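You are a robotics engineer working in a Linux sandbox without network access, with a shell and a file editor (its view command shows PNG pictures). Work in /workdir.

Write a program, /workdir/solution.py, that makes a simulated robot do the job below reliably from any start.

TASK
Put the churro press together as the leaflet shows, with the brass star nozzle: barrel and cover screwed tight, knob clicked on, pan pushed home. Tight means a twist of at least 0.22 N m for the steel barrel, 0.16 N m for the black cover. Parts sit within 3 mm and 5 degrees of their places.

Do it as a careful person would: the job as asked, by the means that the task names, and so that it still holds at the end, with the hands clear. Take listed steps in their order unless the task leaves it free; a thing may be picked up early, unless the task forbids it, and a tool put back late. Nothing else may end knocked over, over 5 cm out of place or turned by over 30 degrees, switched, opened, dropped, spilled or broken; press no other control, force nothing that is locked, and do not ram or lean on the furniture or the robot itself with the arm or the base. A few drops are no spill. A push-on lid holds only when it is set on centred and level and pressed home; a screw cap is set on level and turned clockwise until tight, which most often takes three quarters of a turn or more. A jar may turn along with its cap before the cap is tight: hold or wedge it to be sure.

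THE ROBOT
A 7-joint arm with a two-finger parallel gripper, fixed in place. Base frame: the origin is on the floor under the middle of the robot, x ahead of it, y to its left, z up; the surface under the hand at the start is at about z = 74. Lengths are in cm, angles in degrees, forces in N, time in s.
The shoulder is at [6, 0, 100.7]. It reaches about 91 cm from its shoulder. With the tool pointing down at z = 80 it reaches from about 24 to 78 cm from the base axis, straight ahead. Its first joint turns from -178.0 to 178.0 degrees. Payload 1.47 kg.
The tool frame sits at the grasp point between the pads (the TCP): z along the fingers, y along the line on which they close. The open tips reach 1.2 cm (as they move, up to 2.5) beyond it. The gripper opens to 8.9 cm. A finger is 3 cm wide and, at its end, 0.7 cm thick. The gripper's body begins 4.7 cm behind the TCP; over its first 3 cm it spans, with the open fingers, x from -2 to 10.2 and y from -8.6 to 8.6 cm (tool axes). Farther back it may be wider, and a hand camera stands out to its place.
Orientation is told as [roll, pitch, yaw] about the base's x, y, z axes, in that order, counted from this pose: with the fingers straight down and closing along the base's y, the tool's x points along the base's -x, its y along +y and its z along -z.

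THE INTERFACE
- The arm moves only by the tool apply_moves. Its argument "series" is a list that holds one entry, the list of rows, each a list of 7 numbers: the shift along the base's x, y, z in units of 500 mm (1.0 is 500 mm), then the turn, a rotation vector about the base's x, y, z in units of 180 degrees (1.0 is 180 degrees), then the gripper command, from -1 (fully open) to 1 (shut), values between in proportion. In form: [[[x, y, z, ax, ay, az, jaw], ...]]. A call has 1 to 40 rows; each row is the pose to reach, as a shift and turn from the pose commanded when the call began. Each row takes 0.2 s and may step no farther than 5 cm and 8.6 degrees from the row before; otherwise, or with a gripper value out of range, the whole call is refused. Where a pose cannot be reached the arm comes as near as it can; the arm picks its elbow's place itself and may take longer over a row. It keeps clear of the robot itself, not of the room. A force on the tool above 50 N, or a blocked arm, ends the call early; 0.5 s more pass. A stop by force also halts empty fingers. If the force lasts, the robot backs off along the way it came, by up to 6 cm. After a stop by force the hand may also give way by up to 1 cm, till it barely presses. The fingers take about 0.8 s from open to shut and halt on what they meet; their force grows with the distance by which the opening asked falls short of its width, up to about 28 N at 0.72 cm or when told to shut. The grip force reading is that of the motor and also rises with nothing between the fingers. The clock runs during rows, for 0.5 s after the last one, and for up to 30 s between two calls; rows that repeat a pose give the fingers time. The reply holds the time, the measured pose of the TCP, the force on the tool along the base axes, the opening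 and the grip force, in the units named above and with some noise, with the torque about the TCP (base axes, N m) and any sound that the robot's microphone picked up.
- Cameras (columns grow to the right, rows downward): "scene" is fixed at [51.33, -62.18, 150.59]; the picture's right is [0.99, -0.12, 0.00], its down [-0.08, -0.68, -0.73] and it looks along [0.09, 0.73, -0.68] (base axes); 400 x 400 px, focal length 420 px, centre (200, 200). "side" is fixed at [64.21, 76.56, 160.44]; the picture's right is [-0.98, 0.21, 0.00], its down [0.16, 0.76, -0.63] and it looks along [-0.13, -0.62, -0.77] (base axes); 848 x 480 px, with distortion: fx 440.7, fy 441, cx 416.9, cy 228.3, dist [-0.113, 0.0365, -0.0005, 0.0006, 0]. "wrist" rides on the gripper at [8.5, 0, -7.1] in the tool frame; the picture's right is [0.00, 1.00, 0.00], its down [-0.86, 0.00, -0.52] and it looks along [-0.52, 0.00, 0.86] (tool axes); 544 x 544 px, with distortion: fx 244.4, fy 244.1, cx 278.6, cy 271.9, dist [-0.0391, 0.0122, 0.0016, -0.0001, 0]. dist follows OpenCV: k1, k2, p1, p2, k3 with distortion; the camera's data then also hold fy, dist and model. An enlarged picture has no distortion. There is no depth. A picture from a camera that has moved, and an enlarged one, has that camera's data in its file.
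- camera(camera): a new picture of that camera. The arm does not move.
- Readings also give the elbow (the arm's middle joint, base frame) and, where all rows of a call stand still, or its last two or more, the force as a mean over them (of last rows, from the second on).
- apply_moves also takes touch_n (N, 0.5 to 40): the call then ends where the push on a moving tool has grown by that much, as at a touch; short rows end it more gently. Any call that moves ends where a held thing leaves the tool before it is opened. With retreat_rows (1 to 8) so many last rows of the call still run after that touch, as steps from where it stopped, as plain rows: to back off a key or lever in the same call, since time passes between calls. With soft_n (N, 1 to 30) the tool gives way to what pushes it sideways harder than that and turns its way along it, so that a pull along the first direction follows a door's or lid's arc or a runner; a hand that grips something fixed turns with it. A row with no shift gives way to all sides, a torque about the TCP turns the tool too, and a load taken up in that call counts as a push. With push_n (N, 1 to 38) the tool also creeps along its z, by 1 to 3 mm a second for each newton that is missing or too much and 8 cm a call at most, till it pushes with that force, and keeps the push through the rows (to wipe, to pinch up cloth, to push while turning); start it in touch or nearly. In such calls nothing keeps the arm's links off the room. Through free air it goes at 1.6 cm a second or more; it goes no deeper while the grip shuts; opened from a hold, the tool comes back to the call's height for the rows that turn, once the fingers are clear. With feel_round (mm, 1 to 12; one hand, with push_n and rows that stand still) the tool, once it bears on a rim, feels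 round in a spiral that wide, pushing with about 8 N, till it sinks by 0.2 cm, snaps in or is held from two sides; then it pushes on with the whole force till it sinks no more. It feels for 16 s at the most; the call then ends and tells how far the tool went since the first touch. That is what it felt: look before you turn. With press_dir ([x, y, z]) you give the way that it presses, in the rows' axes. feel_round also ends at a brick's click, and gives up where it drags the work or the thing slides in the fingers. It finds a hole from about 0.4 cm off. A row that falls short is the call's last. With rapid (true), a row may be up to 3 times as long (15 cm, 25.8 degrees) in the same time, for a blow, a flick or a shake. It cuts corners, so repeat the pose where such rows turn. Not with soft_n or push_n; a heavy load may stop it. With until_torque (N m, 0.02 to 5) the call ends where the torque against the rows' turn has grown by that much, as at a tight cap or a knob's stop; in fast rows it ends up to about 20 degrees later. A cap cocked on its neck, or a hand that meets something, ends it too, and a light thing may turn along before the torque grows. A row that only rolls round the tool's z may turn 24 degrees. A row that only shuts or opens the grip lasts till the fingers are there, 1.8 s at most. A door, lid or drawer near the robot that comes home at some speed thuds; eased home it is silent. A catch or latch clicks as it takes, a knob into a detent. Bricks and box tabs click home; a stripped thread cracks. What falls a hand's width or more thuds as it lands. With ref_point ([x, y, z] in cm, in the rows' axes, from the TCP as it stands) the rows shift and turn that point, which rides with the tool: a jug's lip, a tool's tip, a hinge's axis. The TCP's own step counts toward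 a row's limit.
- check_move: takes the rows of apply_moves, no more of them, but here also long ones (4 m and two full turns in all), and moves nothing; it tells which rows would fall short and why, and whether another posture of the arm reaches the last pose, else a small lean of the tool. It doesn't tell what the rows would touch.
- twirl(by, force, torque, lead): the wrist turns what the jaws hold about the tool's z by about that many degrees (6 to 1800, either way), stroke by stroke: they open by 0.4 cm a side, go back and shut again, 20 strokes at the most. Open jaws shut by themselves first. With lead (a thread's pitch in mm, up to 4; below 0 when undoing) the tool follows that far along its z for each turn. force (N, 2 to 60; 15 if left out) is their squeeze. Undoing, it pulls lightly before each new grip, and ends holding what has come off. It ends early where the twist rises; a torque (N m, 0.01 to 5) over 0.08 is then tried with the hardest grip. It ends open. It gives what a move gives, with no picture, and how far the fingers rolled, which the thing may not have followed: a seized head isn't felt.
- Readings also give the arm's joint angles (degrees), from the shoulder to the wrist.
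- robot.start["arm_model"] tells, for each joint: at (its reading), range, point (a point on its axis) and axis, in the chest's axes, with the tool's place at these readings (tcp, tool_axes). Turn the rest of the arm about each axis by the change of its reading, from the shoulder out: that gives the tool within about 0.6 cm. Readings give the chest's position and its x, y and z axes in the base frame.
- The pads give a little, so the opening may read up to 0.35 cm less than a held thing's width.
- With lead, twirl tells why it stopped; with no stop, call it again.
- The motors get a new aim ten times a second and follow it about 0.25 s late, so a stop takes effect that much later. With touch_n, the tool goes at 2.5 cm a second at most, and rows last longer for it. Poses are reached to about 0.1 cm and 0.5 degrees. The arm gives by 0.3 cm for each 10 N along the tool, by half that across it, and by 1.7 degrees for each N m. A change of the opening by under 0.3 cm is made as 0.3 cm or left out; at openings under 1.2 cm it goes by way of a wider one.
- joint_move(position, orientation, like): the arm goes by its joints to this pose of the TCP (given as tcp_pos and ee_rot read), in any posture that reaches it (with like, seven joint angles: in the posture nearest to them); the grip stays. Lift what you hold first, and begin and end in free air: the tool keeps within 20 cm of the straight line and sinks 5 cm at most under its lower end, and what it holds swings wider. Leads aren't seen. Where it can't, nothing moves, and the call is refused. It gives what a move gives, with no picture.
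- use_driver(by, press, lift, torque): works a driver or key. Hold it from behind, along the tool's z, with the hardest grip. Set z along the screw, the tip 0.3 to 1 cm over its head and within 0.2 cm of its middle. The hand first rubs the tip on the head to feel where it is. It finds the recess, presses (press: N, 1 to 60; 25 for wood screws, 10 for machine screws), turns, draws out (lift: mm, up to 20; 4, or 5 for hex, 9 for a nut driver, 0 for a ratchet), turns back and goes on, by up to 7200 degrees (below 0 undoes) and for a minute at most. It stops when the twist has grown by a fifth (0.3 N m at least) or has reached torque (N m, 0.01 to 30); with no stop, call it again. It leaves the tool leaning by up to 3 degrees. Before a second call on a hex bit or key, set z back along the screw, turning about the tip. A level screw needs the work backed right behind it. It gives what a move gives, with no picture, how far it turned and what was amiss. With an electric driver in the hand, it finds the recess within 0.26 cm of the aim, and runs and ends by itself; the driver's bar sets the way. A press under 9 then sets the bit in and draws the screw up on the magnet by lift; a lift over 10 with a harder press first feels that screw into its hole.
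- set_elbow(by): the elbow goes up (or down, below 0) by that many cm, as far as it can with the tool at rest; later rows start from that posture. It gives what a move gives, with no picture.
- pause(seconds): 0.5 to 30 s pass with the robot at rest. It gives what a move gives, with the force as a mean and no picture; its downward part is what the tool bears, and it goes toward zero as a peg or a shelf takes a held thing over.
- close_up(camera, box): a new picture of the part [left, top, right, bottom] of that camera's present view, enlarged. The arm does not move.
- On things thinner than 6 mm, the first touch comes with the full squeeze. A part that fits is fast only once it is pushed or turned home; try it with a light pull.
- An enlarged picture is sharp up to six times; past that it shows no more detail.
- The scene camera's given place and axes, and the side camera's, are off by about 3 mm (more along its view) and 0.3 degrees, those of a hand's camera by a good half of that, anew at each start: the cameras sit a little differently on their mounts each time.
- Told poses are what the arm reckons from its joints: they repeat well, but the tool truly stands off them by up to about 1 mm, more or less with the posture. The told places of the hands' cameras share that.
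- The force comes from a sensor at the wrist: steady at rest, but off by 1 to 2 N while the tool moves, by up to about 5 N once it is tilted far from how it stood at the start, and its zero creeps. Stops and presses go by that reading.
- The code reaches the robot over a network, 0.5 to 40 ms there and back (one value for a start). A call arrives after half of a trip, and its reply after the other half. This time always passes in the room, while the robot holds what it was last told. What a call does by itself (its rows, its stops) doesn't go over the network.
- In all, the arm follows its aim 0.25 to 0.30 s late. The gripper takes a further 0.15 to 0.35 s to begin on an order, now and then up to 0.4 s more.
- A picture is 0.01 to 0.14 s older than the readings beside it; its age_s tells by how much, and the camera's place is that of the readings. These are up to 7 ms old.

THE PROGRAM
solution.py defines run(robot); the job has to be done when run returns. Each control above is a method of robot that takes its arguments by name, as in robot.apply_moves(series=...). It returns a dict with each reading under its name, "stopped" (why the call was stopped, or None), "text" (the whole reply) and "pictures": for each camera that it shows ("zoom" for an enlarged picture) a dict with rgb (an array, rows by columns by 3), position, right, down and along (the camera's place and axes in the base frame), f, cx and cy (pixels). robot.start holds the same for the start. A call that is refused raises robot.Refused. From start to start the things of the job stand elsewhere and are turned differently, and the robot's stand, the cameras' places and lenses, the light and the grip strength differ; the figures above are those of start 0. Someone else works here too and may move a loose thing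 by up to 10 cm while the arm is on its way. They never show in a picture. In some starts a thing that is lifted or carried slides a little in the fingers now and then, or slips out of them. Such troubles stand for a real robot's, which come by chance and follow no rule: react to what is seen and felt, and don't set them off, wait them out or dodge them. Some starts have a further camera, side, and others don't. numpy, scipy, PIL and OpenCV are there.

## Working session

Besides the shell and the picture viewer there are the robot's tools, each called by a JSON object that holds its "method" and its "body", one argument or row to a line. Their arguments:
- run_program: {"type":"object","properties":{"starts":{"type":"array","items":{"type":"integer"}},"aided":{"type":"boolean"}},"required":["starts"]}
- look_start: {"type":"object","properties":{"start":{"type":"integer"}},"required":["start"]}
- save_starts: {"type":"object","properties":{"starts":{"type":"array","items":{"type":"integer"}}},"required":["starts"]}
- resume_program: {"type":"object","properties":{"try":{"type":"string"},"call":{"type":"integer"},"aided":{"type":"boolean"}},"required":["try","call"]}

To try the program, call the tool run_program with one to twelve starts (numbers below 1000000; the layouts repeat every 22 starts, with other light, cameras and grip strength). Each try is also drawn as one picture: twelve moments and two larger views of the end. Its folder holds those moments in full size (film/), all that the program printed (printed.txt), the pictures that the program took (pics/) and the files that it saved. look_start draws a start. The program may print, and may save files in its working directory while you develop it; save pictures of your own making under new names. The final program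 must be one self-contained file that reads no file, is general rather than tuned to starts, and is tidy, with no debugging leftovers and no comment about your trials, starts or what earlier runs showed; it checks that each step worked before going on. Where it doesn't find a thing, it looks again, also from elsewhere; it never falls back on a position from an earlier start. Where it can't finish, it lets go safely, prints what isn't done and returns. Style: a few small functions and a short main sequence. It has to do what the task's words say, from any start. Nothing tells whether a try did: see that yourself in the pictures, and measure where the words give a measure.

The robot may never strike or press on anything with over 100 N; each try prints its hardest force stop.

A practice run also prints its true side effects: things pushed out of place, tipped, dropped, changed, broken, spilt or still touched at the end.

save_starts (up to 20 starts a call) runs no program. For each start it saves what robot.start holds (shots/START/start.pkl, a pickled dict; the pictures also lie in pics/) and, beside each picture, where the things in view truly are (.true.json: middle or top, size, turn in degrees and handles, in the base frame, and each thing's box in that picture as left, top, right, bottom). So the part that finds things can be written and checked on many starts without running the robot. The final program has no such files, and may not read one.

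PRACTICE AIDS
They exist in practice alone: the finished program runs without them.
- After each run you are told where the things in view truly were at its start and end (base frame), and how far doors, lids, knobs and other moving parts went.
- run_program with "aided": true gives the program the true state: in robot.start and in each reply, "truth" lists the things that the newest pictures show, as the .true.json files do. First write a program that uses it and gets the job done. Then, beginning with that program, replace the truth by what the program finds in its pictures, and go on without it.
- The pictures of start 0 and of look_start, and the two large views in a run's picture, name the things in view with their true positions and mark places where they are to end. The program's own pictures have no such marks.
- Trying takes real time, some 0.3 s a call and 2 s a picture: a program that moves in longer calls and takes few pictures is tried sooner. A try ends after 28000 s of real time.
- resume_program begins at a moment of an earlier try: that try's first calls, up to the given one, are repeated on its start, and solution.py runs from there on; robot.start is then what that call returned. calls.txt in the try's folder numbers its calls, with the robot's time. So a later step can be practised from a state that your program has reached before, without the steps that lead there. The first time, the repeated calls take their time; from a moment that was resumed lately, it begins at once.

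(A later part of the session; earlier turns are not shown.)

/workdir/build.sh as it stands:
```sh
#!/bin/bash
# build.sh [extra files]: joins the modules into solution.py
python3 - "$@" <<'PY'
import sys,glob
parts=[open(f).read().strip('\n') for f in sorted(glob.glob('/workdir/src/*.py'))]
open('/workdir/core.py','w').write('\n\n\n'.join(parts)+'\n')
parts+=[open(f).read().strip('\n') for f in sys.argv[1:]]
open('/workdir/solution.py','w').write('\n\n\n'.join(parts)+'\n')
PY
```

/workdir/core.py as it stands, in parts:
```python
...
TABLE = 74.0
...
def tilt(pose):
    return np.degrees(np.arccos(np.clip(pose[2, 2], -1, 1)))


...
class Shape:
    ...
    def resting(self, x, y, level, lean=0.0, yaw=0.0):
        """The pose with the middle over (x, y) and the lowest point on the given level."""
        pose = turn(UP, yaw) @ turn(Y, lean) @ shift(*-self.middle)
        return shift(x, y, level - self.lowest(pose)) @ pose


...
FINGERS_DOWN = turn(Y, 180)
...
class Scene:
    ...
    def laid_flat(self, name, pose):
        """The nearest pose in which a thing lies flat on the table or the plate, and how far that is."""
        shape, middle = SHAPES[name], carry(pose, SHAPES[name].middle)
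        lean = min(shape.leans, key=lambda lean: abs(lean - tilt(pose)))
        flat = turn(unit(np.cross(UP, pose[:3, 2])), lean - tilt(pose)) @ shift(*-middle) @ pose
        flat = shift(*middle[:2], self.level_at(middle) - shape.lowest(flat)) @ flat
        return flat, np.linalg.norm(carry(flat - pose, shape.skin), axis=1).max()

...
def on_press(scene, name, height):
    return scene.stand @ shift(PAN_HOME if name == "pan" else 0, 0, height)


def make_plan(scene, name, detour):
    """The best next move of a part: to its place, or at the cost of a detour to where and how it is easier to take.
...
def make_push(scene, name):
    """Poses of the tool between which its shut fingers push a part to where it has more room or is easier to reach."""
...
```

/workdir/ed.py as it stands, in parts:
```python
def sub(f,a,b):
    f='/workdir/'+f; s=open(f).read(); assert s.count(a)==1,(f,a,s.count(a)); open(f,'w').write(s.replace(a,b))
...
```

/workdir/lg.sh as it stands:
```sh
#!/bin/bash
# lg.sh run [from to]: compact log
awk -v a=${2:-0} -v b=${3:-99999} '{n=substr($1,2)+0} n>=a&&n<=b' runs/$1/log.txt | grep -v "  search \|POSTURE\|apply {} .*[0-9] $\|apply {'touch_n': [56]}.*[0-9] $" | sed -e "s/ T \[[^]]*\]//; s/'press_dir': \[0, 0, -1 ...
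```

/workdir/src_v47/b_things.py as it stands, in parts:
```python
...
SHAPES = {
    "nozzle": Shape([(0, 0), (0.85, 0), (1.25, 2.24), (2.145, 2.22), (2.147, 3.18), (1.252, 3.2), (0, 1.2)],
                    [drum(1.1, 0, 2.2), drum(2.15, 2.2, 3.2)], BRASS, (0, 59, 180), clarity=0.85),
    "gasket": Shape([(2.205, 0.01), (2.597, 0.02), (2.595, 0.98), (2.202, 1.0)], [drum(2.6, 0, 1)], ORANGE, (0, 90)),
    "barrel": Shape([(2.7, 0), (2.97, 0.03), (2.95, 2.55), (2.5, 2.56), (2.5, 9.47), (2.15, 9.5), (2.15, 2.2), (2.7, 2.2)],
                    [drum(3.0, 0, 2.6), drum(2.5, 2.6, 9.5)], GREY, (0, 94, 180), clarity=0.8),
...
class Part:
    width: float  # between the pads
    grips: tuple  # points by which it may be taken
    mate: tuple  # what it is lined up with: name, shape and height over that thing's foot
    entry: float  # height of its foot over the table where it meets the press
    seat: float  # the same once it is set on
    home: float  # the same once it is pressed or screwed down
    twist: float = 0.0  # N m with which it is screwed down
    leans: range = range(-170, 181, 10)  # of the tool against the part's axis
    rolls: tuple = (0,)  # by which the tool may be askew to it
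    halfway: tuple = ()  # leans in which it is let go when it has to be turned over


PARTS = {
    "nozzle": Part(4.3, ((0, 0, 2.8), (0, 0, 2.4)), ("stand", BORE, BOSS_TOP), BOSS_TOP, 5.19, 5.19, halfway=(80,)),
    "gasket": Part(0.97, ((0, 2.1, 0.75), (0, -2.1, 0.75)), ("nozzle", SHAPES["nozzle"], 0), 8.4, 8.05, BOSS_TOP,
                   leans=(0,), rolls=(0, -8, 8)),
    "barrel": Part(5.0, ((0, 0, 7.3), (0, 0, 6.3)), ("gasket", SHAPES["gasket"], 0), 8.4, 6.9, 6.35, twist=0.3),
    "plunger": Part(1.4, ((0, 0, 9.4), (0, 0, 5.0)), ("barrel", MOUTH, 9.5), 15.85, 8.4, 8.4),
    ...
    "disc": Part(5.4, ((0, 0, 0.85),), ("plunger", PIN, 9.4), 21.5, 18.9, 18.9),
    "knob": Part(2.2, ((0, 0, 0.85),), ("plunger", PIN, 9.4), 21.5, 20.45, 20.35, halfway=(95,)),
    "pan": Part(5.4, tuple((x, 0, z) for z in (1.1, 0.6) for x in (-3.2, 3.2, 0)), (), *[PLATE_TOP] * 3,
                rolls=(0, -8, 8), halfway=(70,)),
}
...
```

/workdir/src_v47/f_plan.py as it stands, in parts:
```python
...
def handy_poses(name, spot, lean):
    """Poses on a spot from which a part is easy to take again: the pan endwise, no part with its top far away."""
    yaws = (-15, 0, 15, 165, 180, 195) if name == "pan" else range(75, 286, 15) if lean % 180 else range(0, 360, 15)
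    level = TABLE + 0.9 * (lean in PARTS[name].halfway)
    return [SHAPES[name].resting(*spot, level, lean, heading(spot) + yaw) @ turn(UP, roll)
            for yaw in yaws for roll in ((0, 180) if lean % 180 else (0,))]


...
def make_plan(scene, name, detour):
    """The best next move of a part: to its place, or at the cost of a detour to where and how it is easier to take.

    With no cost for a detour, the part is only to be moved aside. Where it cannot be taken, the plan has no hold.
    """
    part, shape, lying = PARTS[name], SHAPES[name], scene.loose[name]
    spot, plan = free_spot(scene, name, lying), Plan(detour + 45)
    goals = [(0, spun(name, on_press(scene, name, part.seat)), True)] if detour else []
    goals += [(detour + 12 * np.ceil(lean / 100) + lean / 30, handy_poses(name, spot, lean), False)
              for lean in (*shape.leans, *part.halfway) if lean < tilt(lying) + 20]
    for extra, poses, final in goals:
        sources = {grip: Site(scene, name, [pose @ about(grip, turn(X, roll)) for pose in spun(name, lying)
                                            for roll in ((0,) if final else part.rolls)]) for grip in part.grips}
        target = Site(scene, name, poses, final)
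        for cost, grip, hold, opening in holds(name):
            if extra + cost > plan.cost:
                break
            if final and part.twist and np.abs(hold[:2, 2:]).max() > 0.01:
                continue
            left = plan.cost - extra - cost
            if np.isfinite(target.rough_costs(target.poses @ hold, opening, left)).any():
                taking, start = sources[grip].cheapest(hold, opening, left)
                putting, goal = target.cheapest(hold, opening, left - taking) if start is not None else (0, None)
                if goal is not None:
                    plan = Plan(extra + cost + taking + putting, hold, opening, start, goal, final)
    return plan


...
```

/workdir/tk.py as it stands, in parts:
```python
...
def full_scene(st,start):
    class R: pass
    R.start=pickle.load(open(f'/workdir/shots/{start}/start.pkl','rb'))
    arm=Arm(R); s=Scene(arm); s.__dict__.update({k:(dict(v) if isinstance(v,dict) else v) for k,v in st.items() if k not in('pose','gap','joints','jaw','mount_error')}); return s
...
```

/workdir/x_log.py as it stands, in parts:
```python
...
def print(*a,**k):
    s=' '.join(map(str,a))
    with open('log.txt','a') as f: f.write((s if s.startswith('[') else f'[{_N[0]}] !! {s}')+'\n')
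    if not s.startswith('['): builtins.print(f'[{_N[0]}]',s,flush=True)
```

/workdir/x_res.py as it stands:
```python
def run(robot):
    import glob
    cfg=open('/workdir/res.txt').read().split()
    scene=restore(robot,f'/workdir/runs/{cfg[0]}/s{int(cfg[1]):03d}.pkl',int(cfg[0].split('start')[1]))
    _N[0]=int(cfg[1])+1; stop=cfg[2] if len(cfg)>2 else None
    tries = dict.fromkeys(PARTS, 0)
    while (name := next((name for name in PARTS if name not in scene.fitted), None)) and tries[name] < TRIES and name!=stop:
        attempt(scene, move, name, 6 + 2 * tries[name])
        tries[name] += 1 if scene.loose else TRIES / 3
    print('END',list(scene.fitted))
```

```bash
cd /workdir && diff src_v39/f_plan.py src/f_plan.py; diff src_v39/b_things.py src/b_things.py; grep -h "PLAN knob" runs/0[34][0-9]*/log.txt | grep -v "tilt 0 " | cut -c1-190 | head -30
```

```text
22c22
<     """The ways to hold a part, as (cost, hold, opening), the firmest first."""
---
>     """The ways to hold a part, as (cost, grip, hold, opening), the firmest first."""
29c29
<             found += [(cost, hold, part.width + 1.6), (cost + 0.8, hold, part.width + 0.8)]
---
>             found += [(cost, grip, hold, part.width + 1.6), (cost + 0.8, grip, hold, part.width + 0.8)]
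40c40,42
<         supports = ("plate", "stand", *scene.fitted) if final else ("plate",) * (scene.level_at(poses[0][:3, 3]) > TABLE)
---
>         supports = ["plate"] if scene.level_at(poses[0][:3, 3]) > TABLE else []
>         if final or SHAPES[name].lowest(poses[0]) > TABLE + 4:
>             supports += ["stand", *scene.fitted]
94,98c96,98
< def spun(name, pose, rolls=(0,)):
<     """The poses in which a part looks the same, also tipped up over either side."""
<     shape = SHAPES[name]
<     tipped = [about((0, -np.sign(roll) * (shape.radius + shape.core[1]), 0), turn(X, roll)) for roll in rolls]
<     return [pose @ turn(UP, yaw) @ tip for yaw in range(0, 360, 15 if shape.round else 180) for tip in tipped]
---
> def spun(name, pose):
>     """The poses in which a part looks the same."""
>     return [pose @ turn(UP, yaw) for yaw in range(0, 360, 15 if SHAPES[name].round else 180)]
135c135,136
<         source = Site(scene, name, spun(name, lying, (0,) if final else part.rolls))
---
>         sources = {grip: Site(scene, name, [pose @ about(grip, turn(X, roll)) for pose in spun(name, lying)
>                                             for roll in ((0,) if final else part.rolls)]) for grip in part.grips}
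137c138
<         for cost, hold, opening in holds(name):
---
>         for cost, grip, hold, opening in holds(name):
144c145
<                 taking, start = source.cheapest(hold, opening, left)
---
>                 taking, start = sources[grip].cheapest(hold, opening, left)
170c171
<             gain = rooms[-1] + np.subtract(*(abs(np.hypot(*(foot + step * way)[:2]) - 55) / 2 for step in (0, PUSH)))
---
>             gain = rooms[-1] + np.subtract(*((np.hypot(*(foot + step * way)[:2]) - 55) ** 2 / 40 for step in (0, PUSH)))
64,65c64,65
<     "gasket": Part(0.97, ((0, 2.1, 0.95), (0, -2.1, 0.95)), ("nozzle", SHAPES["nozzle"], 0), 8.4, 8.05, BOSS_TOP,
<                    leans=(0,), rolls=(0, -8, 8, -16, 16)),
---
>     "gasket": Part(0.97, ((0, 2.1, 0.75), (0, -2.1, 0.75)), ("nozzle", SHAPES["nozzle"], 0), 8.4, 8.05, BOSS_TOP,
>                    leans=(0,), rolls=(0, -8, 8)),
[244] PLAN knob cost 2.2 final True from [77.17 -2.43 73.88] tilt 2 pick[lean 2 cam 0] put[lean 0 cam 15] goal [66.14  9.97 94.45] tcp [ 0.   -0.    2.93] open 3.8
[395] PLAN knob cost 27.5 final False from [48.24  0.94 76.21] tilt 159 pick[lean 20 cam 30] put[lean 45 cam 56] goal [ 51.39 -18.91  76.13] tcp [-1.17  0.   -0.55] open 3.8
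[430] PLAN knob cost 26.4 final False from [ 51.75 -19.72  75.09] tilt 90 pick[lean 0 cam -122] put[lean 0 cam -22] goal [ 51.02 -20.41  75.09] tcp [ 1.58 -0.    0.85] open 3.8
[458] PLAN knob cost 27.8 final False from [ 51.03 -20.4   75.09] tilt 90 pick[lean 0 cam -22] put[lean 0 cam -22] goal [ 51.02 -20.41  75.09] tcp [ 1.58 -0.    0.85] open 3.8
[489] PLAN knob cost 32.7 final False from [ 50.64 -19.18  75.91] tilt 128 pick[lean 28 cam -9] put[lean 5 cam 8] goal [ 51.08 -19.84  76.13] tcp [ 1.71 -0.    0.04] open 3.8
[520] PLAN knob cost 31.9 final False from [ 51.23 -19.76  75.09] tilt 90 pick[lean 0 cam 8] put[lean 0 cam -52] goal [ 50.68 -20.86  75.09] tcp [ 1.58 -0.    0.85] open 3.8
[548] PLAN knob cost 33.9 final False from [ 50.78 -20.77  75.09] tilt 90 pick[lean 0 cam -52] put[lean 0 cam -52] goal [ 50.68 -20.86  75.09] tcp [ 1.58 -0.    0.85] open 3.8
[576] PLAN knob cost 35.9 final False from [ 50.76 -20.92  75.09] tilt 90 pick[lean 0 cam -52] put[lean 0 cam -52] goal [ 50.68 -20.86  75.09] tcp [ 1.58 -0.    0.85] open 3.8
[604] PLAN knob cost 37.9 final False from [ 50.77 -20.81  75.09] tilt 90 pick[lean 0 cam -52] put[lean 0 cam -52] goal [ 50.68 -20.86  75.09] tcp [ 1.58 -0.    0.85] open 3.8
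[632] PLAN knob cost 39.9 final False from [ 50.74 -20.86  75.09] tilt 90 pick[lean 0 cam -52] put[lean 0 cam -52] goal [ 50.68 -20.86  75.09] tcp [ 1.58 -0.    0.85] open 3.8
[660] PLAN knob cost 41.9 final False from [ 50.73 -20.85  75.09] tilt 90 pick[lean 0 cam -52] put[lean 0 cam -52] goal [ 50.68 -20.86  75.09] tcp [ 1.58 -0.    0.85] open 3.8
[688] PLAN knob cost 43.9 final False from [ 50.61 -20.88  75.09] tilt 90 pick[lean 0 cam -52] put[lean 0 cam -52] goal [ 50.68 -20.86  75.09] tcp [ 1.58 -0.    0.85] open 3.8
[716] PLAN knob cost 45.9 final False from [ 50.63 -20.9   75.09] tilt 90 pick[lean 0 cam -52] put[lean 0 cam -52] goal [ 50.68 -20.86  75.09] tcp [ 1.58 -0.    0.85] open 3.8
[744] PLAN knob cost 47.9 final False from [ 51.16 -20.47  75.09] tilt 90 pick[lean 0 cam -51] put[lean 0 cam -52] goal [ 50.68 -20.86  75.09] tcp [ 1.58 -0.    0.85] open 3.8
[772] PLAN knob cost 49.9 final False from [ 50.51 -20.99  75.09] tilt 90 pick[lean 0 cam -52] put[lean 0 cam -52] goal [ 50.68 -20.86  75.09] tcp [ 1.58 -0.    0.85] open 3.8
```

```bash
cd /workdir && time python3 tk.py knob 2>&1 | tail -20
```

```text
    result = (True, func(*args, **kwds))
                    ~~~~^^^^^^^^^^^^^^^
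  File "/workdir/tk.py", line 16, in one
    try: r=describe(make_plan(s,name,6))
           ~~~~~~~~^^^^^^^^^^^^^^^^^^^^^
  File "/workdir/tk.py", line 7, in describe
    a,b=p.start@p.hold,p.goal@p.hold
        ~~~~~~~^~~~~~~
TypeError: unsupported operand type(s) for @: 'NoneType' and 'NoneType'
"""

The above exception was the direct cause of the following exception:

Traceback (most recent call last):
  File "/workdir/tk.py", line 21, in <module>
    for l in P.imap(one,[f for f in FILES if len(sys.argv)<2 or any(k in f for k in sys.argv[1:])]): print(l,flush=True)
             ~~~~~~^^^^^^^^^^^^^^^^^^^^^^^^^^^^^^^^^^^^^^^^^^^^^^^^^^^^^^^^^^^^^^^^^^^^^^^^^^^^^^^^
TypeError: unsupported operand type(s) for @: 'NoneType' and 'NoneType'
real	0m4.831s
user	0m8.639s
sys	0m0.171s
```

```bash
cd /workdir && grep -h "PLAN knob" runs/04[18]*/log.txt | grep "final True" | cut -c1-190 | head -30; grep -h "PLAN" runs/0[34][0-9]*/log.txt | grep -v "tilt 0 " | awk '{for(i=1;i<=NF;i++) if($i=="tilt") t=$(i+1); print $3, $7, int((t+5)/10)*10}' | sort | uniq -c
```

```text
[308] PLAN knob cost 1.9 final True from [70.69  9.76 74.  ] tilt 0 pick[lean 0 cam -75] put[lean 0 cam 14] goal [65.9  19.83 94.45] tcp [ 0.   -0.    2.68] open 3.8
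[282] PLAN knob cost 1.3 final True from [ 58.94 -19.11  74.  ] tilt 0 pick[lean 0 cam -15] put[lean 0 cam -0] goal [65.92  5.09 94.45] tcp [ 0.   -0.    2.68] open 3.8
[370] PLAN knob cost 1.9 final True from [ 74.02 -20.85  74.  ] tilt 0 pick[lean 0 cam -15] put[lean 0 cam -0] goal [65.83  5.06 94.45] tcp [ 0.   -0.    2.68] open 3.8
[337] PLAN knob cost 1.3 final True from [ 52.83 -20.9   74.  ] tilt 0 pick[lean 0 cam -15] put[lean 0 cam 0] goal [66.03 -0.11 94.45] tcp [ 0.   -0.    2.68] open 3.8
[378] PLAN knob cost 1.8 final True from [ 55.17 -13.04  74.  ] tilt 0 pick[lean 0 cam -15] put[lean 0 cam -15] goal [71.05 14.86 94.45] tcp [ 0.   -0.    2.68] open 3.8
[270] PLAN knob cost 1.4 final True from [ 47.98 -18.56  74.  ] tilt 0 pick[lean 0 cam -15] put[lean 0 cam 15] goal [65.84 19.89 94.45] tcp [ 0.   -0.    2.68] open 3.8
[304] PLAN knob cost 1.9 final True from [77.16 -2.47 74.  ] tilt 0 pick[lean 0 cam 0] put[lean 0 cam 15] goal [66.22 10.08 94.45] tcp [ 0.   -0.    2.68] open 3.8
[318] PLAN knob cost 1.3 final True from [ 57.11 -21.08  74.  ] tilt 0 pick[lean 0 cam -15] put[lean 0 cam -0] goal [66.02  0.03 94.45] tcp [ 0.   -0.    2.68] open 3.8
[260] PLAN knob cost 1.4 final True from [60.54 -9.48 74.  ] tilt 0 pick[lean 0 cam -15] put[lean 0 cam 15] goal [65.99 10.16 94.45] tcp [ 0.   -0.    2.68] open 3.8
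[401] PLAN knob cost 1.3 final True from [49.25  1.57 74.  ] tilt 0 pick[lean 0 cam 0] put[lean 0 cam 15] goal [66.08  9.88 94.45] tcp [ 0.   -0.    2.68] open 3.8
[302] PLAN knob cost 1.3 final True from [ 52.7 -19.2  74. ] tilt 0 pick[lean 0 cam -15] put[lean 0 cam 15] goal [66.06 10.04 94.45] tcp [ 0.   -0.    2.68] open 3.8
[328] PLAN knob cost 1.7 final True from [76.1   6.51 74.  ] tilt 0 pick[lean 0 cam 15] put[lean 0 cam 15] goal [65.92 10.06 94.45] tcp [ 0.   -0.    2.68] open 3.8
[420] PLAN knob cost 1.8 final True from [76.08  9.19 74.  ] tilt 0 pick[lean 0 cam 15] put[lean 0 cam 30] goal [65.93  4.9  94.45] tcp [ 0.   -0.    2.68] open 3.8
[474] PLAN knob cost 1.4 final True from [ 60.25 -21.17  74.  ] tilt 0 pick[lean 0 cam -15] put[lean 0 cam 15] goal [66.12 10.16 94.45] tcp [ 0.   -0.    2.68] open 3.8
[260] PLAN knob cost 1.4 final True from [ 63.28 -23.87  74.  ] tilt 0 pick[lean 0 cam -15] put[lean 0 cam 0] goal [66.15  5.04 94.45] tcp [ 0.   -0.    2.68] open 3.8
[374] PLAN knob cost 2.3 final True from [ 78.98 -17.97  74.  ] tilt 0 pick[lean 10 cam -15] put[lean 10 cam 15] goal [70.97  9.89 94.45] tcp [-0.36  0.    2.89] open 3.8
[413] PLAN knob cost 3.1 final True from [83.32 -3.36 74.  ] tilt 0 pick[lean 20 cam 0] put[lean 20 cam -15] goal [70.97  9.89 94.45] tcp [ 0.23 -0.    3.14] open 3.8
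[276] PLAN knob cost 1.6 final True from [ 63.47 -39.91  74.  ] tilt 0 pick[lean 0 cam -30] put[lean 0 cam 0] goal [65.87 -0.11 94.45] tcp [ 0.   -0.    2.68] open 3.8
[269] PLAN knob cost 1.3 final True from [48.07 19.02 74.  ] tilt 0 pick[lean 0 cam 15] put[lean 0 cam 15] goal [66.06 10.   94.45] tcp [ 0.   -0.    2.68] open 3.8
[407] PLAN knob cost 1.8 final True from [ 65.47 -25.74  74.  ] tilt 0 pick[lean 0 cam -15] put[lean 0 cam 15] goal [70.86 15.01 94.45] tcp [ 0.   -0.    2.68] open 3.8
[364] PLAN knob cost 1.3 final True from [48.45  2.48 74.  ] tilt 0 pick[lean 0 cam 0] put[lean 0 cam -0] goal [65.84 -0.1  94.45] tcp [ 0.   -0.    2.68] open 3.8
[460] PLAN knob cost 1.4 final True from [ 59.38 -22.99  74.  ] tilt 0 pick[lean 0 cam -15] put[lean 0 cam 15] goal [65.95 10.23 94.45] tcp [ 0.   -0.    2.68] open 3.8
[312] PLAN knob cost 1.9 final True from [70.88  9.81 74.  ] tilt 0 pick[lean 0 cam -75] put[lean 0 cam 14] goal [66.1  19.88 94.45] tcp [ 0.   -0.    2.68] open 3.8
[352] PLAN knob cost 1.3 final True from [ 58.9 -19.3  74. ] tilt 0 pick[lean 0 cam -15] put[lean 0 cam 0] goal [65.92  4.94 94.45] tcp [ 0.   -0.    2.68] open 3.8
      1 barrel False 70
    103 barrel False 90
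      1 cover True 20
      1 disc True 10
      6 gasket  10
      1 gasket  20
      2 gasket  90
      3 gasket False 0
     14 gasket False 10
      9 gasket False 20
      8 gasket True 10
      3 gasket True 20
      1 knob False 130
      1 knob False 160
     12 knob False 90
      1 knob True 0
     16 nozzle False 180
      3 nozzle False 60
      1 nozzle True 0
      9 nozzle True 60
      1 pan False 0
      2 pan False 180
      4 pan True 0
      4 pan True 10
      2 plunger False 100
      4 plunger True 100
```

```bash
cd /workdir && python3 - <<'E'
from ed import *
sub('src/b_things.py','''Part(2.2, ((0, 0, 0.85),),''','''Part(2.2, ((0, 0, 0.85), (0, 0, 1.45)),''')
E
./build.sh; cat dev.py | head; cat > t12.py <<'E'
from tk import *
import itertools
BASE={'a':('runs/048_start46/s592.pkl',2),'b':('runs/048_start45/',1)}
import glob
def load(k):
    f,n=BASE[k]
    if f.endswith('/'): f=sorted(glob.glob(f+'s*.pkl'))[0]
    return full_scene(pickle.load(open(f,'rb')),n)
def chain(a):
    k,name,lean,xy,yaw=a
    s=load(k); s.shunned=[]; sh=SHAPES[name]
    s.fitted={o:on_press(s,o,PARTS[o].home) for o in itertools.takewhile(lambda o:o!=name,PARTS)}
    s.loose={'nozzle block':s.loose['nozzle block']}
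    s.loose[name]=sh.resting(*xy,TABLE,lean,yaw); out=f"{k} {name:7} {lean:5} {xy} {yaw:3}: "
    for i in range(5):
        p=make_plan(s,name,6+2*i)
        if p.hold is None: return out+' NONE'+(' push' if make_push(s,name) is not None else ' XXXX')
        aa,bb=p.start@p.hold,p.goal@p.hold
        out+=f"[{p.cost:.0f} {tilt(aa@FINGERS_DOWN):.0f}>{tilt(bb@FINGERS_DOWN):.0f} t{tilt(p.goal):.0f}] "
        if p.final: return out
        s.loose[name]=s.laid_flat(name,p.goal)[0]
    return out+' LOOP XXXX'
if __name__=='__main__':
    names=sys.argv[1:] or list(PARTS)
    jobs=[(k,n,l,xy,yaw) for n in names for l in SHAPES[n].leans if l for k,xy,yaw in (('a',(50,-20),0),('b',(50,-20),170),('b',(74,-12),100),('a',(36,30),250))]
    with Pool(2) as P:
        for l in P.imap(chain,jobs): print(l,flush=True)
E
time python3 t12.py
```

```text
from core import *
import pickle,json,time,glob,re
np.set_printoptions(suppress=True,precision=3,linewidth=160)
NAMES={'brass star nozzle':'nozzle','orange gasket':'gasket','white plunger':'plunger','wooden palm disc':'disc','steel drip pan':'pan','steel barrel':'barrel','black cover':'cover','red knob':'knob','nozzle block':'nozzle block'}
def truth(i):
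    T={}
    for c in ['scene','wrist','side']:
        for t in json.load(open(f'shots/{i%22}/pics/000_{c}.true.json'))['things']:
            if t['name'] in NAMES: T[NAMES[t['name']]]=t
    return T
a nozzle     59 (50, -20)   0: [6 39>20 t0] 
b nozzle     59 (50, -20) 170: [7 40>20 t0] 
b nozzle     59 (74, -12) 100: [6 59>0 t0] 
a nozzle     59 (36, 30) 250: [7 39>20 t0] 
a nozzle    180 (50, -20)   0: [30 60>40 t80] [6 59>0 t0] 
b nozzle    180 (50, -20) 170: [30 60>40 t80] [6 39>20 t0] 
b nozzle    180 (74, -12) 100: [30 60>40 t80] [6 39>20 t0] 
a nozzle    180 (36, 30) 250: [31 40>60 t80] [6 39>20 t0] 
a gasket     90 (50, -20)   0:  NONE push
b gasket     90 (50, -20) 170:  NONE push
b gasket     90 (74, -12) 100:  NONE push
a gasket     90 (36, 30) 250:  NONE push
a barrel     94 (50, -20)   0: [12 34>60 t0] [1 0>0 t0] 
b barrel     94 (50, -20) 170: [14 24>70 t0] [1 0>0 t0] 
b barrel     94 (74, -12) 100: [12 54>40 t0] [1 0>0 t0] 
a barrel     94 (36, 30) 250: [13 34>60 t0] [1 0>0 t0] 
a barrel    180 (50, -20)   0: [26 60>26 t94] [14 64>30 t0] [1 0>0 t0] 
b barrel    180 (50, -20) 170: [26 60>26 t94] [14 64>30 t0] [1 0>0 t0] 
b barrel    180 (74, -12) 100: [26 60>26 t94] [14 64>30 t0] [1 0>0 t0] 
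a barrel    180 (36, 30) 250: [27 50>36 t94] [14 34>60 t0] [1 0>0 t0] 
a plunger  98.5 (50, -20)   0: [13 29>70 t0] [1 10>10 t0] 
b plunger  98.5 (50, -20) 170: [15 60>40 t0] [1 10>10 t0] 
b plunger  98.5 (74, -12) 100: [13 29>70 t0] [1 10>10 t0] 
a plunger  98.5 (36, 30) 250: [15 29>70 t0] [1 10>10 t0] 
a cover      90 (50, -20)   0: [12 30>60 t0] [2 0>0 t0] 
b cover      90 (50, -20) 170: [15 30>60 t0] [2 0>0 t0] 
b cover      90 (74, -12) 100: [13 30>60 t0] [2 0>0 t0] 
a cover      90 (36, 30) 250: [14 30>60 t0] [2 0>0 t0] 
a cover     180 (50, -20)   0: [27 60>30 t90] [15 30>60 t0] [2 0>0 t0] 
b cover     180 (50, -20) 170: [27 60>30 t90] [15 30>60 t0] [2 0>0 t0] 
b cover     180 (74, -12) 100: [27 60>30 t90] [15 30>60 t0] [2 0>0 t0] 
a cover     180 (36, 30) 250: [28 30>60 t90] [16 50>40 t0] [2 0>0 t0] 
a disc       90 (50, -20)   0: [6 40>50 t0] 
b disc       90 (50, -20) 170: [8 40>50 t0] 
b disc       90 (74, -12) 100: [6 40>50 t0] 
a disc       90 (36, 30) 250: [7 40>50 t0] 
a knob       90 (50, -20)   0: [22 0>0 t90] [24 0>0 t90] [26 0>0 t90] [28 0>0 t90] [30 0>0 t90]  LOOP XXXX
b knob       90 (50, -20) 170: [22 0>0 t90] [24 0>0 t90] [26 0>0 t90] [28 0>0 t90] [30 0>0 t90]  LOOP XXXX
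b knob       90 (74, -12) 100: [22 0>0 t90] [24 0>0 t90] [26 0>0 t90] [28 0>0 t90] [30 0>0 t90]  LOOP XXXX
a knob       90 (36, 30) 250: [22 0>0 t90] [24 0>0 t90] [26 0>0 t90] [28 0>0 t90] [30 0>0 t90]  LOOP XXXX
a knob      180 (50, -20)   0: [27 60>25 t95] [24 0>0 t90] [26 0>0 t90] [28 0>0 t90] [30 0>0 t90]  LOOP XXXX
b knob      180 (50, -20) 170: [27 60>25 t95] [24 0>0 t90] [26 0>0 t90] [28 0>0 t90] [30 0>0 t90]  LOOP XXXX
b knob      180 (74, -12) 100: [26 60>25 t95] [24 0>0 t90] [26 0>0 t90] [28 0>0 t90] [30 0>0 t90]  LOOP XXXX
a knob      180 (36, 30) 250: [28 30>55 t95] [24 0>0 t90] [26 0>0 t90] [28 0>0 t90] [30 0>0 t90]  LOOP XXXX
a pan       180 (50, -20)   0: [30 40>70 t70] [8 50>50 t0] 
b pan       180 (50, -20) 170: [31 40>70 t70] [5 20>20 t0] 
b pan       180 (74, -12) 100: [31 40>70 t70] [5 20>20 t0] 
a pan       180 (36, 30) 250: [30 40>70 t70] [8 50>50 t0] 
real	2m37.818s
user	5m3.641s
sys	0m0.173s
```

```bash
cd /workdir && python3 - <<'E'
from ed import *
sub('src/b_things.py','''Part(2.2, ((0, 0, 0.85), (0, 0, 1.45)),''','''Part(2.2, ((0, 0, 0.85),),''')
sub('src/b_things.py','''halfway=(95,)''','''tumbles=(0, 95)''')
sub('src/b_things.py','''halfway=(80,)''','''tumbles=(80,)''')
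sub('src/b_things.py','''halfway=(70,)''','''tumbles=(70,)''')
sub('src/b_things.py','''halfway: tuple = ()  # leans in which it is let go when it has to be turned over''','''tumbles: tuple = ()  # leans in which it is let go just over the table when it has to be turned over''')
sub('src/f_plan.py','''(lean in PARTS[name].halfway)''','''(lean in PARTS[name].tumbles)''')
sub('src/f_plan.py','''for lean in (*shape.leans, *part.halfway) if''','''for lean in sorted({*shape.leans, *part.tumbles}) if''')
E
./build.sh; time python3 t12.py knob
```

```text
a knob       90 (50, -20)   0: [17 20>70 t0] [1 0>0 t0] 
b knob       90 (50, -20) 170: [17 50>40 t0] [2 0>0 t0] 
b knob       90 (74, -12) 100: [17 20>70 t0] [2 0>0 t0] 
a knob       90 (36, 30) 250: [17 50>40 t0] [1 0>0 t0] 
a knob      180 (50, -20)   0: [27 60>25 t95] [19 50>40 t0] [1 0>0 t0] 
b knob      180 (50, -20) 170: [27 60>25 t95] [19 50>40 t0] [2 0>0 t0] 
b knob      180 (74, -12) 100: [26 60>25 t95] [16 60>30 t0] [2 0>0 t0] 
a knob      180 (36, 30) 250: [28 30>55 t95] [18 50>40 t0] [1 0>0 t0] 
real	0m18.956s
user	0m33.192s
sys	0m0.162s
```

{"method": "save_starts", "body": {
  "starts": [40,41,42,43,44,45,46,47,48,49]
}}

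```text
shots/40: start.pkl, pics/000_scene.true.json, pics/000_wrist.true.json, pics/000_side.true.json
shots/41: start.pkl, pics/000_scene.true.json, pics/000_wrist.true.json, pics/000_side.true.json
shots/42: start.pkl, pics/000_scene.true.json, pics/000_wrist.true.json, pics/000_side.true.json
shots/43: start.pkl, pics/000_scene.true.json, pics/000_wrist.true.json, pics/000_side.true.json
shots/44: start.pkl, pics/000_scene.true.json, pics/000_wrist.true.json, pics/000_side.true.json
shots/45: start.pkl, pics/000_scene.true.json, pics/000_wrist.true.json, pics/000_side.true.json
shots/46: start.pkl, pics/000_scene.true.json, pics/000_wrist.true.json, pics/000_side.true.json
shots/47: start.pkl, pics/000_scene.true.json, pics/000_wrist.true.json, pics/000_side.true.json
shots/48: start.pkl, pics/000_scene.true.json, pics/000_wrist.true.json, pics/000_side.true.json
shots/49: start.pkl, pics/000_scene.true.json, pics/000_wrist.true.json, pics/000_side.true.json
```

```bash
cd /workdir && echo "048_start46 508" > res.txt; ./build.sh x_log.py x_res.py; ./lg.sh 048_start41 290 330 | cut -c1-200; echo; ./lg.sh 048_start40 500 545 | cut -c1-200
```

```text
[295] inspect pan 0.18 mid [ 72.84 -20.7 74.89] tilt 180 moved [ 0.05 -0.01 0. ] was 0
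[302] inspect pan 0.52 mid [ 72.79 -20.58 74.89] tilt 0 moved [0. 0.11 0. ] was 0
[302] PLAN pan cost 6.6 final True from [ 72.79 -20.58 74. ] tilt 0 pick[lean 20 cam 113] put[lean 20 cam -180] goal [64.15 5.04 74.6 ] tcp [ 3.81 -0. 2.77] open 7.0
[307] measure pan 1.01 at [ 72.8 -20.74 74. ] d [ 0.01 -0.15 0. ] 
[312] apply {'touch_n': 15} [ 71.33 -17.19 79.76] F [-0.4 1. -0.6] gap 5.41 27.4 
[312] == fit pan cpu 57 t 674.2
[312] !! Setback: no clear way for the arm.
[313] pause {'seconds': 1.5} [ 71.32 -17.22 79.74] F [-0.5 0.9 -0.6] gap 5.41 28.1 
[314] measure pan held 1.05 at [ 72.91 -20.61 77.1 ] d [ 0.04 0.17 -0.11] turn [ 0.23 -0.15 0.45]
[315] apply {'touch_n': 15} [ 71.31 -17.19 82.77] F [-0.3 0.8 -0.6] gap 5.41 27.6 
[319] apply {'touch_n': 4} [ 50.38 -12.62 77.48] F [-0.4 0.8 -0.7] gap 5.41 27.6 
[320] apply {'touch_n': 3} [ 50.38 -12.61 76.75] F [-0.5 1.2 0.3] gap 5.41 27.3 TOUCH
[323] pause {'seconds': 1.5} [ 49.9 -11.43 80.15] F [-0.4 0.9 0. ] gap 7.03 0.0 
[323] == move pan cpu 58 t 694.0

[500] apply {'push_n': 20, } [66.28 10.15 98.93] F [-4.2 -0.3 20.5] gap 0.0 22.3 heard: snap
[503] measure knob 1.05 at [66.19 10.14 94.37] d [ 0.07 -0.03 0.02] turn [ 0.32 -0.65 0.07]
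[503] == move pan cpu 114 t 925.9
[509] inspect pan 0.53 mid [ 68.84 -24.94 74.89] tilt 0 moved [ 0.21 0.02 -0. ] was 0
[509] PLAN pan cost 6.0 final True from [ 68.84 -24.94 74. ] tilt 0 pick[lean 20 cam 103] put[lean 20 cam 180] goal [64.12 10.16 74.6 ] tcp [ 3.81 -0. 2.77] open 7.0
[514] measure pan 1.16 at [ 68.74 -24.88 74. ] d [-0.1 0.07 -0. ] 
[519] apply {'touch_n': 15} [ 67.91 -21.21 79.75] F [ 0.3 -0.1 -0.8] gap 5.4 28.4 
[519] == fit pan cpu 120 t 950.6
[526] measure pan held 0.75 at [55.24 10.18 77.96] d [-0.26 0.08 0.02] turn [ 0.49 -0.56 -0.06]
[527] SLID? pan 0.72 d [ 0.73 -0.02 -0.01] turn [0.17 2.39 0.09]
[527] !! Setback: the pan has slipped.
[528] pause {'seconds': 1.5} [51.17 10.13 80.71] F [ 0.5 0.1 -0.7] gap 5.4 27.4 
[529] measure pan held 0.86 at [54.33 10.17 77.66] d [0.66 0.06 0.01] turn [0.02 2.04 0.4 ]
[530] SLID? pan 0.77 d [ 0.72 0.06 -0.05] turn [-0.55 2.17 -0.37]
[531] apply {'touch_n': 15} [51.18 10.1 83.76] F [ 0.3 -0.3 -0.8] gap 5.4 27.5 
[533] joint {} [51.86 2.48 87.64] F [ 0.3 -2.9 -1. ] gap 1.92 2.3 heard: thud | stopped: the held thing left the tool
[533] !! Setback: the arm was stopped on its way: the held thing left the tool
[534] pause {'seconds': 1.5} [51.82 3.13 87.67] F [ 0.3 -0.1 -0.1] gap 0.0 21.4 
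[534] == move pan cpu 122 t 970.9
[542] STOCK {'pan': (54.3, 3.9, 0, 0.79)}
```

{"method": "resume_program", "body": {
  "try": "048_start46",
  "call": 508
}}

```text
start 46: the program ran to its end; ended at 1224 s after 148 calls; force stops 0; side effects: none; picture: runs/050_start46/film.png
truly, at the start (base frame, cm): brass star nozzle middle [79.7, 27.8, 75.6], turned 100.0 degrees; orange gasket middle [81.6, 9.3, 74.5], turned 123.0 degrees; white plunger middle [63.7, -20.1, 80.5], turned -114.0 degrees; wooden palm disc middle [53.1, -16.8, 74.7], turned 164.0 degrees; steel drip pan middle [47.7, -36.3, 74.9], turned 115.0 degrees; steel barrel middle [68.1, 15.3, 76.8], turned 159.0 degrees; black cover middle [40.8, -17.9, 74.8], turned -37.0 degrees; red knob middle [48.6, 2.6, 75.1], turned -76.0 degrees; plain steel nozzle middle [58.0, 18.2, 76.0], turned -90.0 degrees; nozzle block middle [58.0, 22.0, 75.3], turned -90.0 degrees
truly, at the end (base frame, cm): brass star nozzle middle [65.9, 0.0, 80.8], turned 99.0 degrees; orange gasket middle [66.0, 0.0, 81.9], turned 89.0 degrees; white plunger middle [66.0, 0.0, 88.9], turned -71.0 degrees; wooden palm disc middle [66.1, 0.0, 93.6], turned 178.0 degrees; steel drip pan middle [64.0, 0.0, 75.5], turned 90.0 degrees; steel barrel middle [66.0, 0.0, 85.1], turned 166.0 degrees; black cover middle [66.0, 0.0, 89.6], turned 23.0 degrees; red knob middle [66.0, 0.0, 95.5], turned -139.0 degrees; plain steel nozzle middle [58.0, 18.2, 76.0], turned -90.0 degrees; nozzle block middle [58.0, 22.0, 75.3], turned -90.0 degrees; leaflet middle [97.7, -11.2, 87.3], turned -91.0 degrees
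[656] END ['nozzle', 'gasket', 'barrel', 'plunger', 'cover', 'disc', 'knob', 'pan']
```

```bash
cd /workdir && ./lg.sh 050_start46 500 600 | cut -c1-200
```

```text
[509] == move knob cpu 1 t 975.0
[521] STUDY knob 0.67 spot [ 50. -20. 76.04] mid [ 50.14 -19.91 74.91] tilt 91 low -0.19 off 0.20 views 3
[521] PLAN knob cost 15.8 final False from [ 51.23 -19.76 75.09] tilt 90 pick[lean 50 cam 8] put[lean 40 cam 38] goal [ 50. -20. 74.9] tcp [ 1.85 -0. 2.27] open 3.8
[528] measure knob 1.06 at [ 51.21 -19.78 75.09] d [-0.02 -0.02 0. ] turn [ 0. -0. -0.04]
[533] apply {'touch_n': 15} [ 48.94 -20.04 79.98] F [-1.5 0.3 -0.1] gap 2.16 27.9 
[542] measure knob held 0.92 at [ 50.02 -19.96 78.8 ] d [0.11 0. 0.08] turn [-0.05 -0.43 0.01]
[543] apply {'touch_n': 4} [ 51.36 -18.92 78.05] F [-1.1 0.2 1.4] gap 2.16 28.1 
[544] apply {'touch_n': 3} [ 51.43 -18.93 76.88] F [-1.3 0.3 2.2] gap 2.16 27.7 TOUCH
[546] == move knob cpu 13 t 1036.8
[560] STUDY knob 0.65 spot [ 50. -20. 76.] mid [ 49.91 -20.13 74.96] tilt 1 low -0.15 off 0.15 views 3
[560] PLAN knob cost 1.4 final True from [ 49.91 -20.13 74. ] tilt 0 pick[lean 0 cam 15] put[lean 0 cam 30] goal [65.84 -0.1 94.45] tcp [ 0. -0. 2.68] open 3.8
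[564] measure knob 1.04 at [ 49.92 -20.1 74. ] d [ 0.01 0.03 -0. ] 
[569] apply {'touch_n': 15} [ 49.96 -20.12 79.7 ] F [-1. 0. 0.6] gap 2.16 28.1 
[569] == fit knob cpu 22 t 1075.8
[574] measure knob held 0.96 at [62.35 -2.11 97.54] d [-0.07 0. 0.02] turn [ 0.23 1.64 -0. ]
[575] measure plunger 1.04 at [65.92 -0.08 91.84] d [0.07 0.02 0.04] 
[579] apply {'touch_n': 4} [65.99 -0.04 97.16] F [-1.2 0. 1.8] gap 2.16 28.1 TOUCH
[579] set_on foot [ 0.09 0.02 20.47]
[584] apply {'touch_n': 3} [65.91 -0.02 99.06] F [-0.8 -0.2 1.4] gap 0.0 22.2 
[585] apply {'push_n': 10, } [65.99 -0.07 99.04] F [-1.9 0.3 9.6] gap 0.0 22.0 
[586] apply {'push_n': 20, } [66.01 -0.06 99. ] F [-5.4 0.2 19.6] gap 0.0 22.5 
[587] apply {'push_n': 30, } [66.06 -0.07 98.92] F [-10.8 0.3 30. ] gap 0.0 22.3 heard: snap
[590] measure knob 1.01 at [65.9 -0.08 94.39] d [0.07 0.03 0.04] turn [-0.53 0.56 -0.12]
[590] == move pan cpu 23 t 1107.8
[596] inspect pan 0.51 mid [ 47.63 -36.33 74.89] tilt 0 moved [ 0.38 -0.07 -0. ] was 0
[596] PLAN pan cost 7.1 final False from [ 47.63 -36.33 74. ] tilt 0 pick[lean 0 cam 25] put[lean 0 cam -31] goal [ 46. -28. 74.] tcp [-3.2 -0. 2.38] open 7.0
[600] measure pan 1.12 at [ 47.56 -36.33 74. ] d [-0.07 0.01 -0. ] turn [ 0. -0. -0.03]
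```

View /workdir/runs/048_start40/m526_pan.jpg

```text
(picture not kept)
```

```bash
cd /workdir && ./lg.sh 048_start49 140 200 | cut -c1-170; echo; ./lg.sh 048_start40 25 60 | cut -c1-170; ./lg.sh 048_start40 195 225 | cut -c1-170; grep -h "left the tool" runs/048*/log.txt | grep -v Setback | awk '{print $2}' | sort | uniq -c
```

```text
[153] STUDY barrel 0.39 spot [40. 36. 78.75] mid [40. 35.95 78.71] tilt 0 low -0.05 off 0.05 views 3
[153] PLAN barrel cost 0.7 final True from [40. 35.95 74. ] tilt 0 pick[lean 0 cam 45] put[lean 0 cam 0] goal [65.92 4.94 80.9 ] tcp [ 0. -0. 8.09] open 6.6
[157] measure barrel 1.02 at [40. 35.92 74. ] d [-0.01 -0.02 0. ] 
[162] apply {'touch_n': 15} [40. 35.89 85.13] F [ 0. -0.1 -2.2] gap 5.0 27.1 
[162] == fit barrel cpu 62 t 274.9
[164] joint {} [56.87 14.36 91.42] F [ 0.4 -0.6 1.3] gap 1.64 1.9 stopped: the held thing left the tool
[164] !! Setback: the arm was stopped on its way: the held thing left the tool
[165] pause {'seconds': 1.5} [56.94 14.23 91.52] F [ 0.2 -0.5 0.4] gap 0.0 15.0 
[165] == move barrel cpu 62 t 279.4
[173] STOCK {'barrel': (40.1, 27.1, 94, 0.56)}
[181] STUDY barrel 0.38 spot [40.07 27.17 76.82] mid [40.11 27.11 76.73] tilt 93 low -0.12 off 0.23 views 3
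[181] PLAN barrel cost 16.4 final False from [44.65 25.75 77.15] tilt 94 pick[lean 34 cam 163] put[lean 60 cam 42] goal [40. 36. 74.] tcp [-0.69 0. 7.7 ] open 6.6
[186] measure barrel 1.00 at [44.72 25.77 77.15] d [0.07 0.01 0. ] 
[191] apply {'touch_n': 15} [37.33 27.99 80.34] F [ 0.5 -0.2 -2.5] gap 4.96 27.8 
[198] measure barrel held 1.01 at [39.85 35.86 77.76] d [-0.31 0. -0. ] turn [ 0.03 -0.35 0.01]
[199] apply {'touch_n': 4} [39.64 35.61 82.74] F [ 1.2 0. -3. ] gap 4.96 27.6 
[200] apply {'touch_n': 3} [39.54 35.67 81.92] F [ 1.2 -0.4 -0.9] gap 4.96 27.1 TOUCH

[26] measure stand 1.09 at [66.11 10.28 81.15] d [-0.29 0.01 -0.24] turn [ 0. -0. 0.]
[31] measure stand 1.09 at [66.33 10.28 81.3 ] d [-0.07 0. -0.09] 
[31] CAL [ 0.01 0.2 -0.04] [ 0.02 0.09 -0.01] [66.12 10.16 74. ] -0.02 leaflet [84.61 -3.02]
[31] == move nozzle cpu 26 t 60.4
[38] inspect nozzle 0.58 mid [55.28 47.33 75.6 ] tilt 0 moved [-0.13 -0.28 -0. ] was 0
[38] PLAN nozzle cost 1.9 final True from [55.28 47.33 74. ] tilt 0 pick[lean 0 cam 45] put[lean 0 cam 15] goal [66.12 10.16 79.19] tcp [ 0. -0. 4.74] open 5.9
[42] measure nozzle 0.09 at [55.96 47.53 74. ] d [ 0.68 0.2 -0. ] 
[42] !! Setback: the nozzle is not where it was.
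[43] pause {'seconds': 1.5} [55.31 47.23 82.1 ] F [-0.1 -0.2 0.3] gap 5.88 0.1 
[43] == move nozzle cpu 27 t 78.5
[47] STOCK {'nozzle': (62.9, 42.5, 59, 0.58)}
[60] STUDY nozzle 0.02 spot [55.28 47.33 75.6 ] mid [58.47 43.67 78.96] tilt 72 low 3.11 off 3.82 views 3
[198] STUDY barrel 0.40 spot [40. 36. 78.75] mid [40.09 36.07 78.56] tilt 0 low -0.20 off 0.20 views 3
[198] PLAN barrel cost 0.7 final True from [40.09 36.07 74. ] tilt 0 pick[lean 0 cam 45] put[lean 0 cam 15] goal [66.12 10.16 80.9 ] tcp [ 0. -0. 8.09] open 6.6
[202] measure barrel 0.98 at [40.1 36.09 74. ] d [0.02 0.02 0. ] turn [ 0. 0. -0.05]
[207] apply {'touch_n': 15} [40.09 36.12 85.13] F [ 0.5 0. -2.4] gap 4.96 27.5 
[207] == fit barrel cpu 62 t 323.3
[208] joint {} [40.07 36.16 97.2 ] F [ 0.3 -0.1 0. ] gap 2.67 1.9 heard: thud | stopped: the held thing left the tool
[208] !! Setback: the arm was stopped on its way: the held thing left the tool
[209] pause {'seconds': 1.5} [40.07 36.14 97.16] F [ 0.2 -0.2 0. ] gap 0.0 21.6 
[209] == move barrel cpu 62 t 326.8
     12 apply
     17 joint
```

```bash
cd /workdir && ls v | head -50; ls *.md *.txt 2>/dev/null; ls runs/048_start44 | grep -v "pkl\|jpg"; ls runs/048_start44/pics | head
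```

```text
M_a.pkl
M_b.pkl
R.pkl
a.png
b.png
d_vision_a.py
leaf.png
ortho.png
parts.png
scenes_a.png
scenes_b.png
ts.txt
r1.txt
r2.txt
res.txt
calls.txt
film
film.png
log.txt
pics
printed.txt
solution.py
000_scene.json
000_scene.png
000_side.json
000_side.png
000_wrist.json
000_wrist.png
005_wrist.json
005_wrist.png
008_wrist.json
008_wrist.png
```

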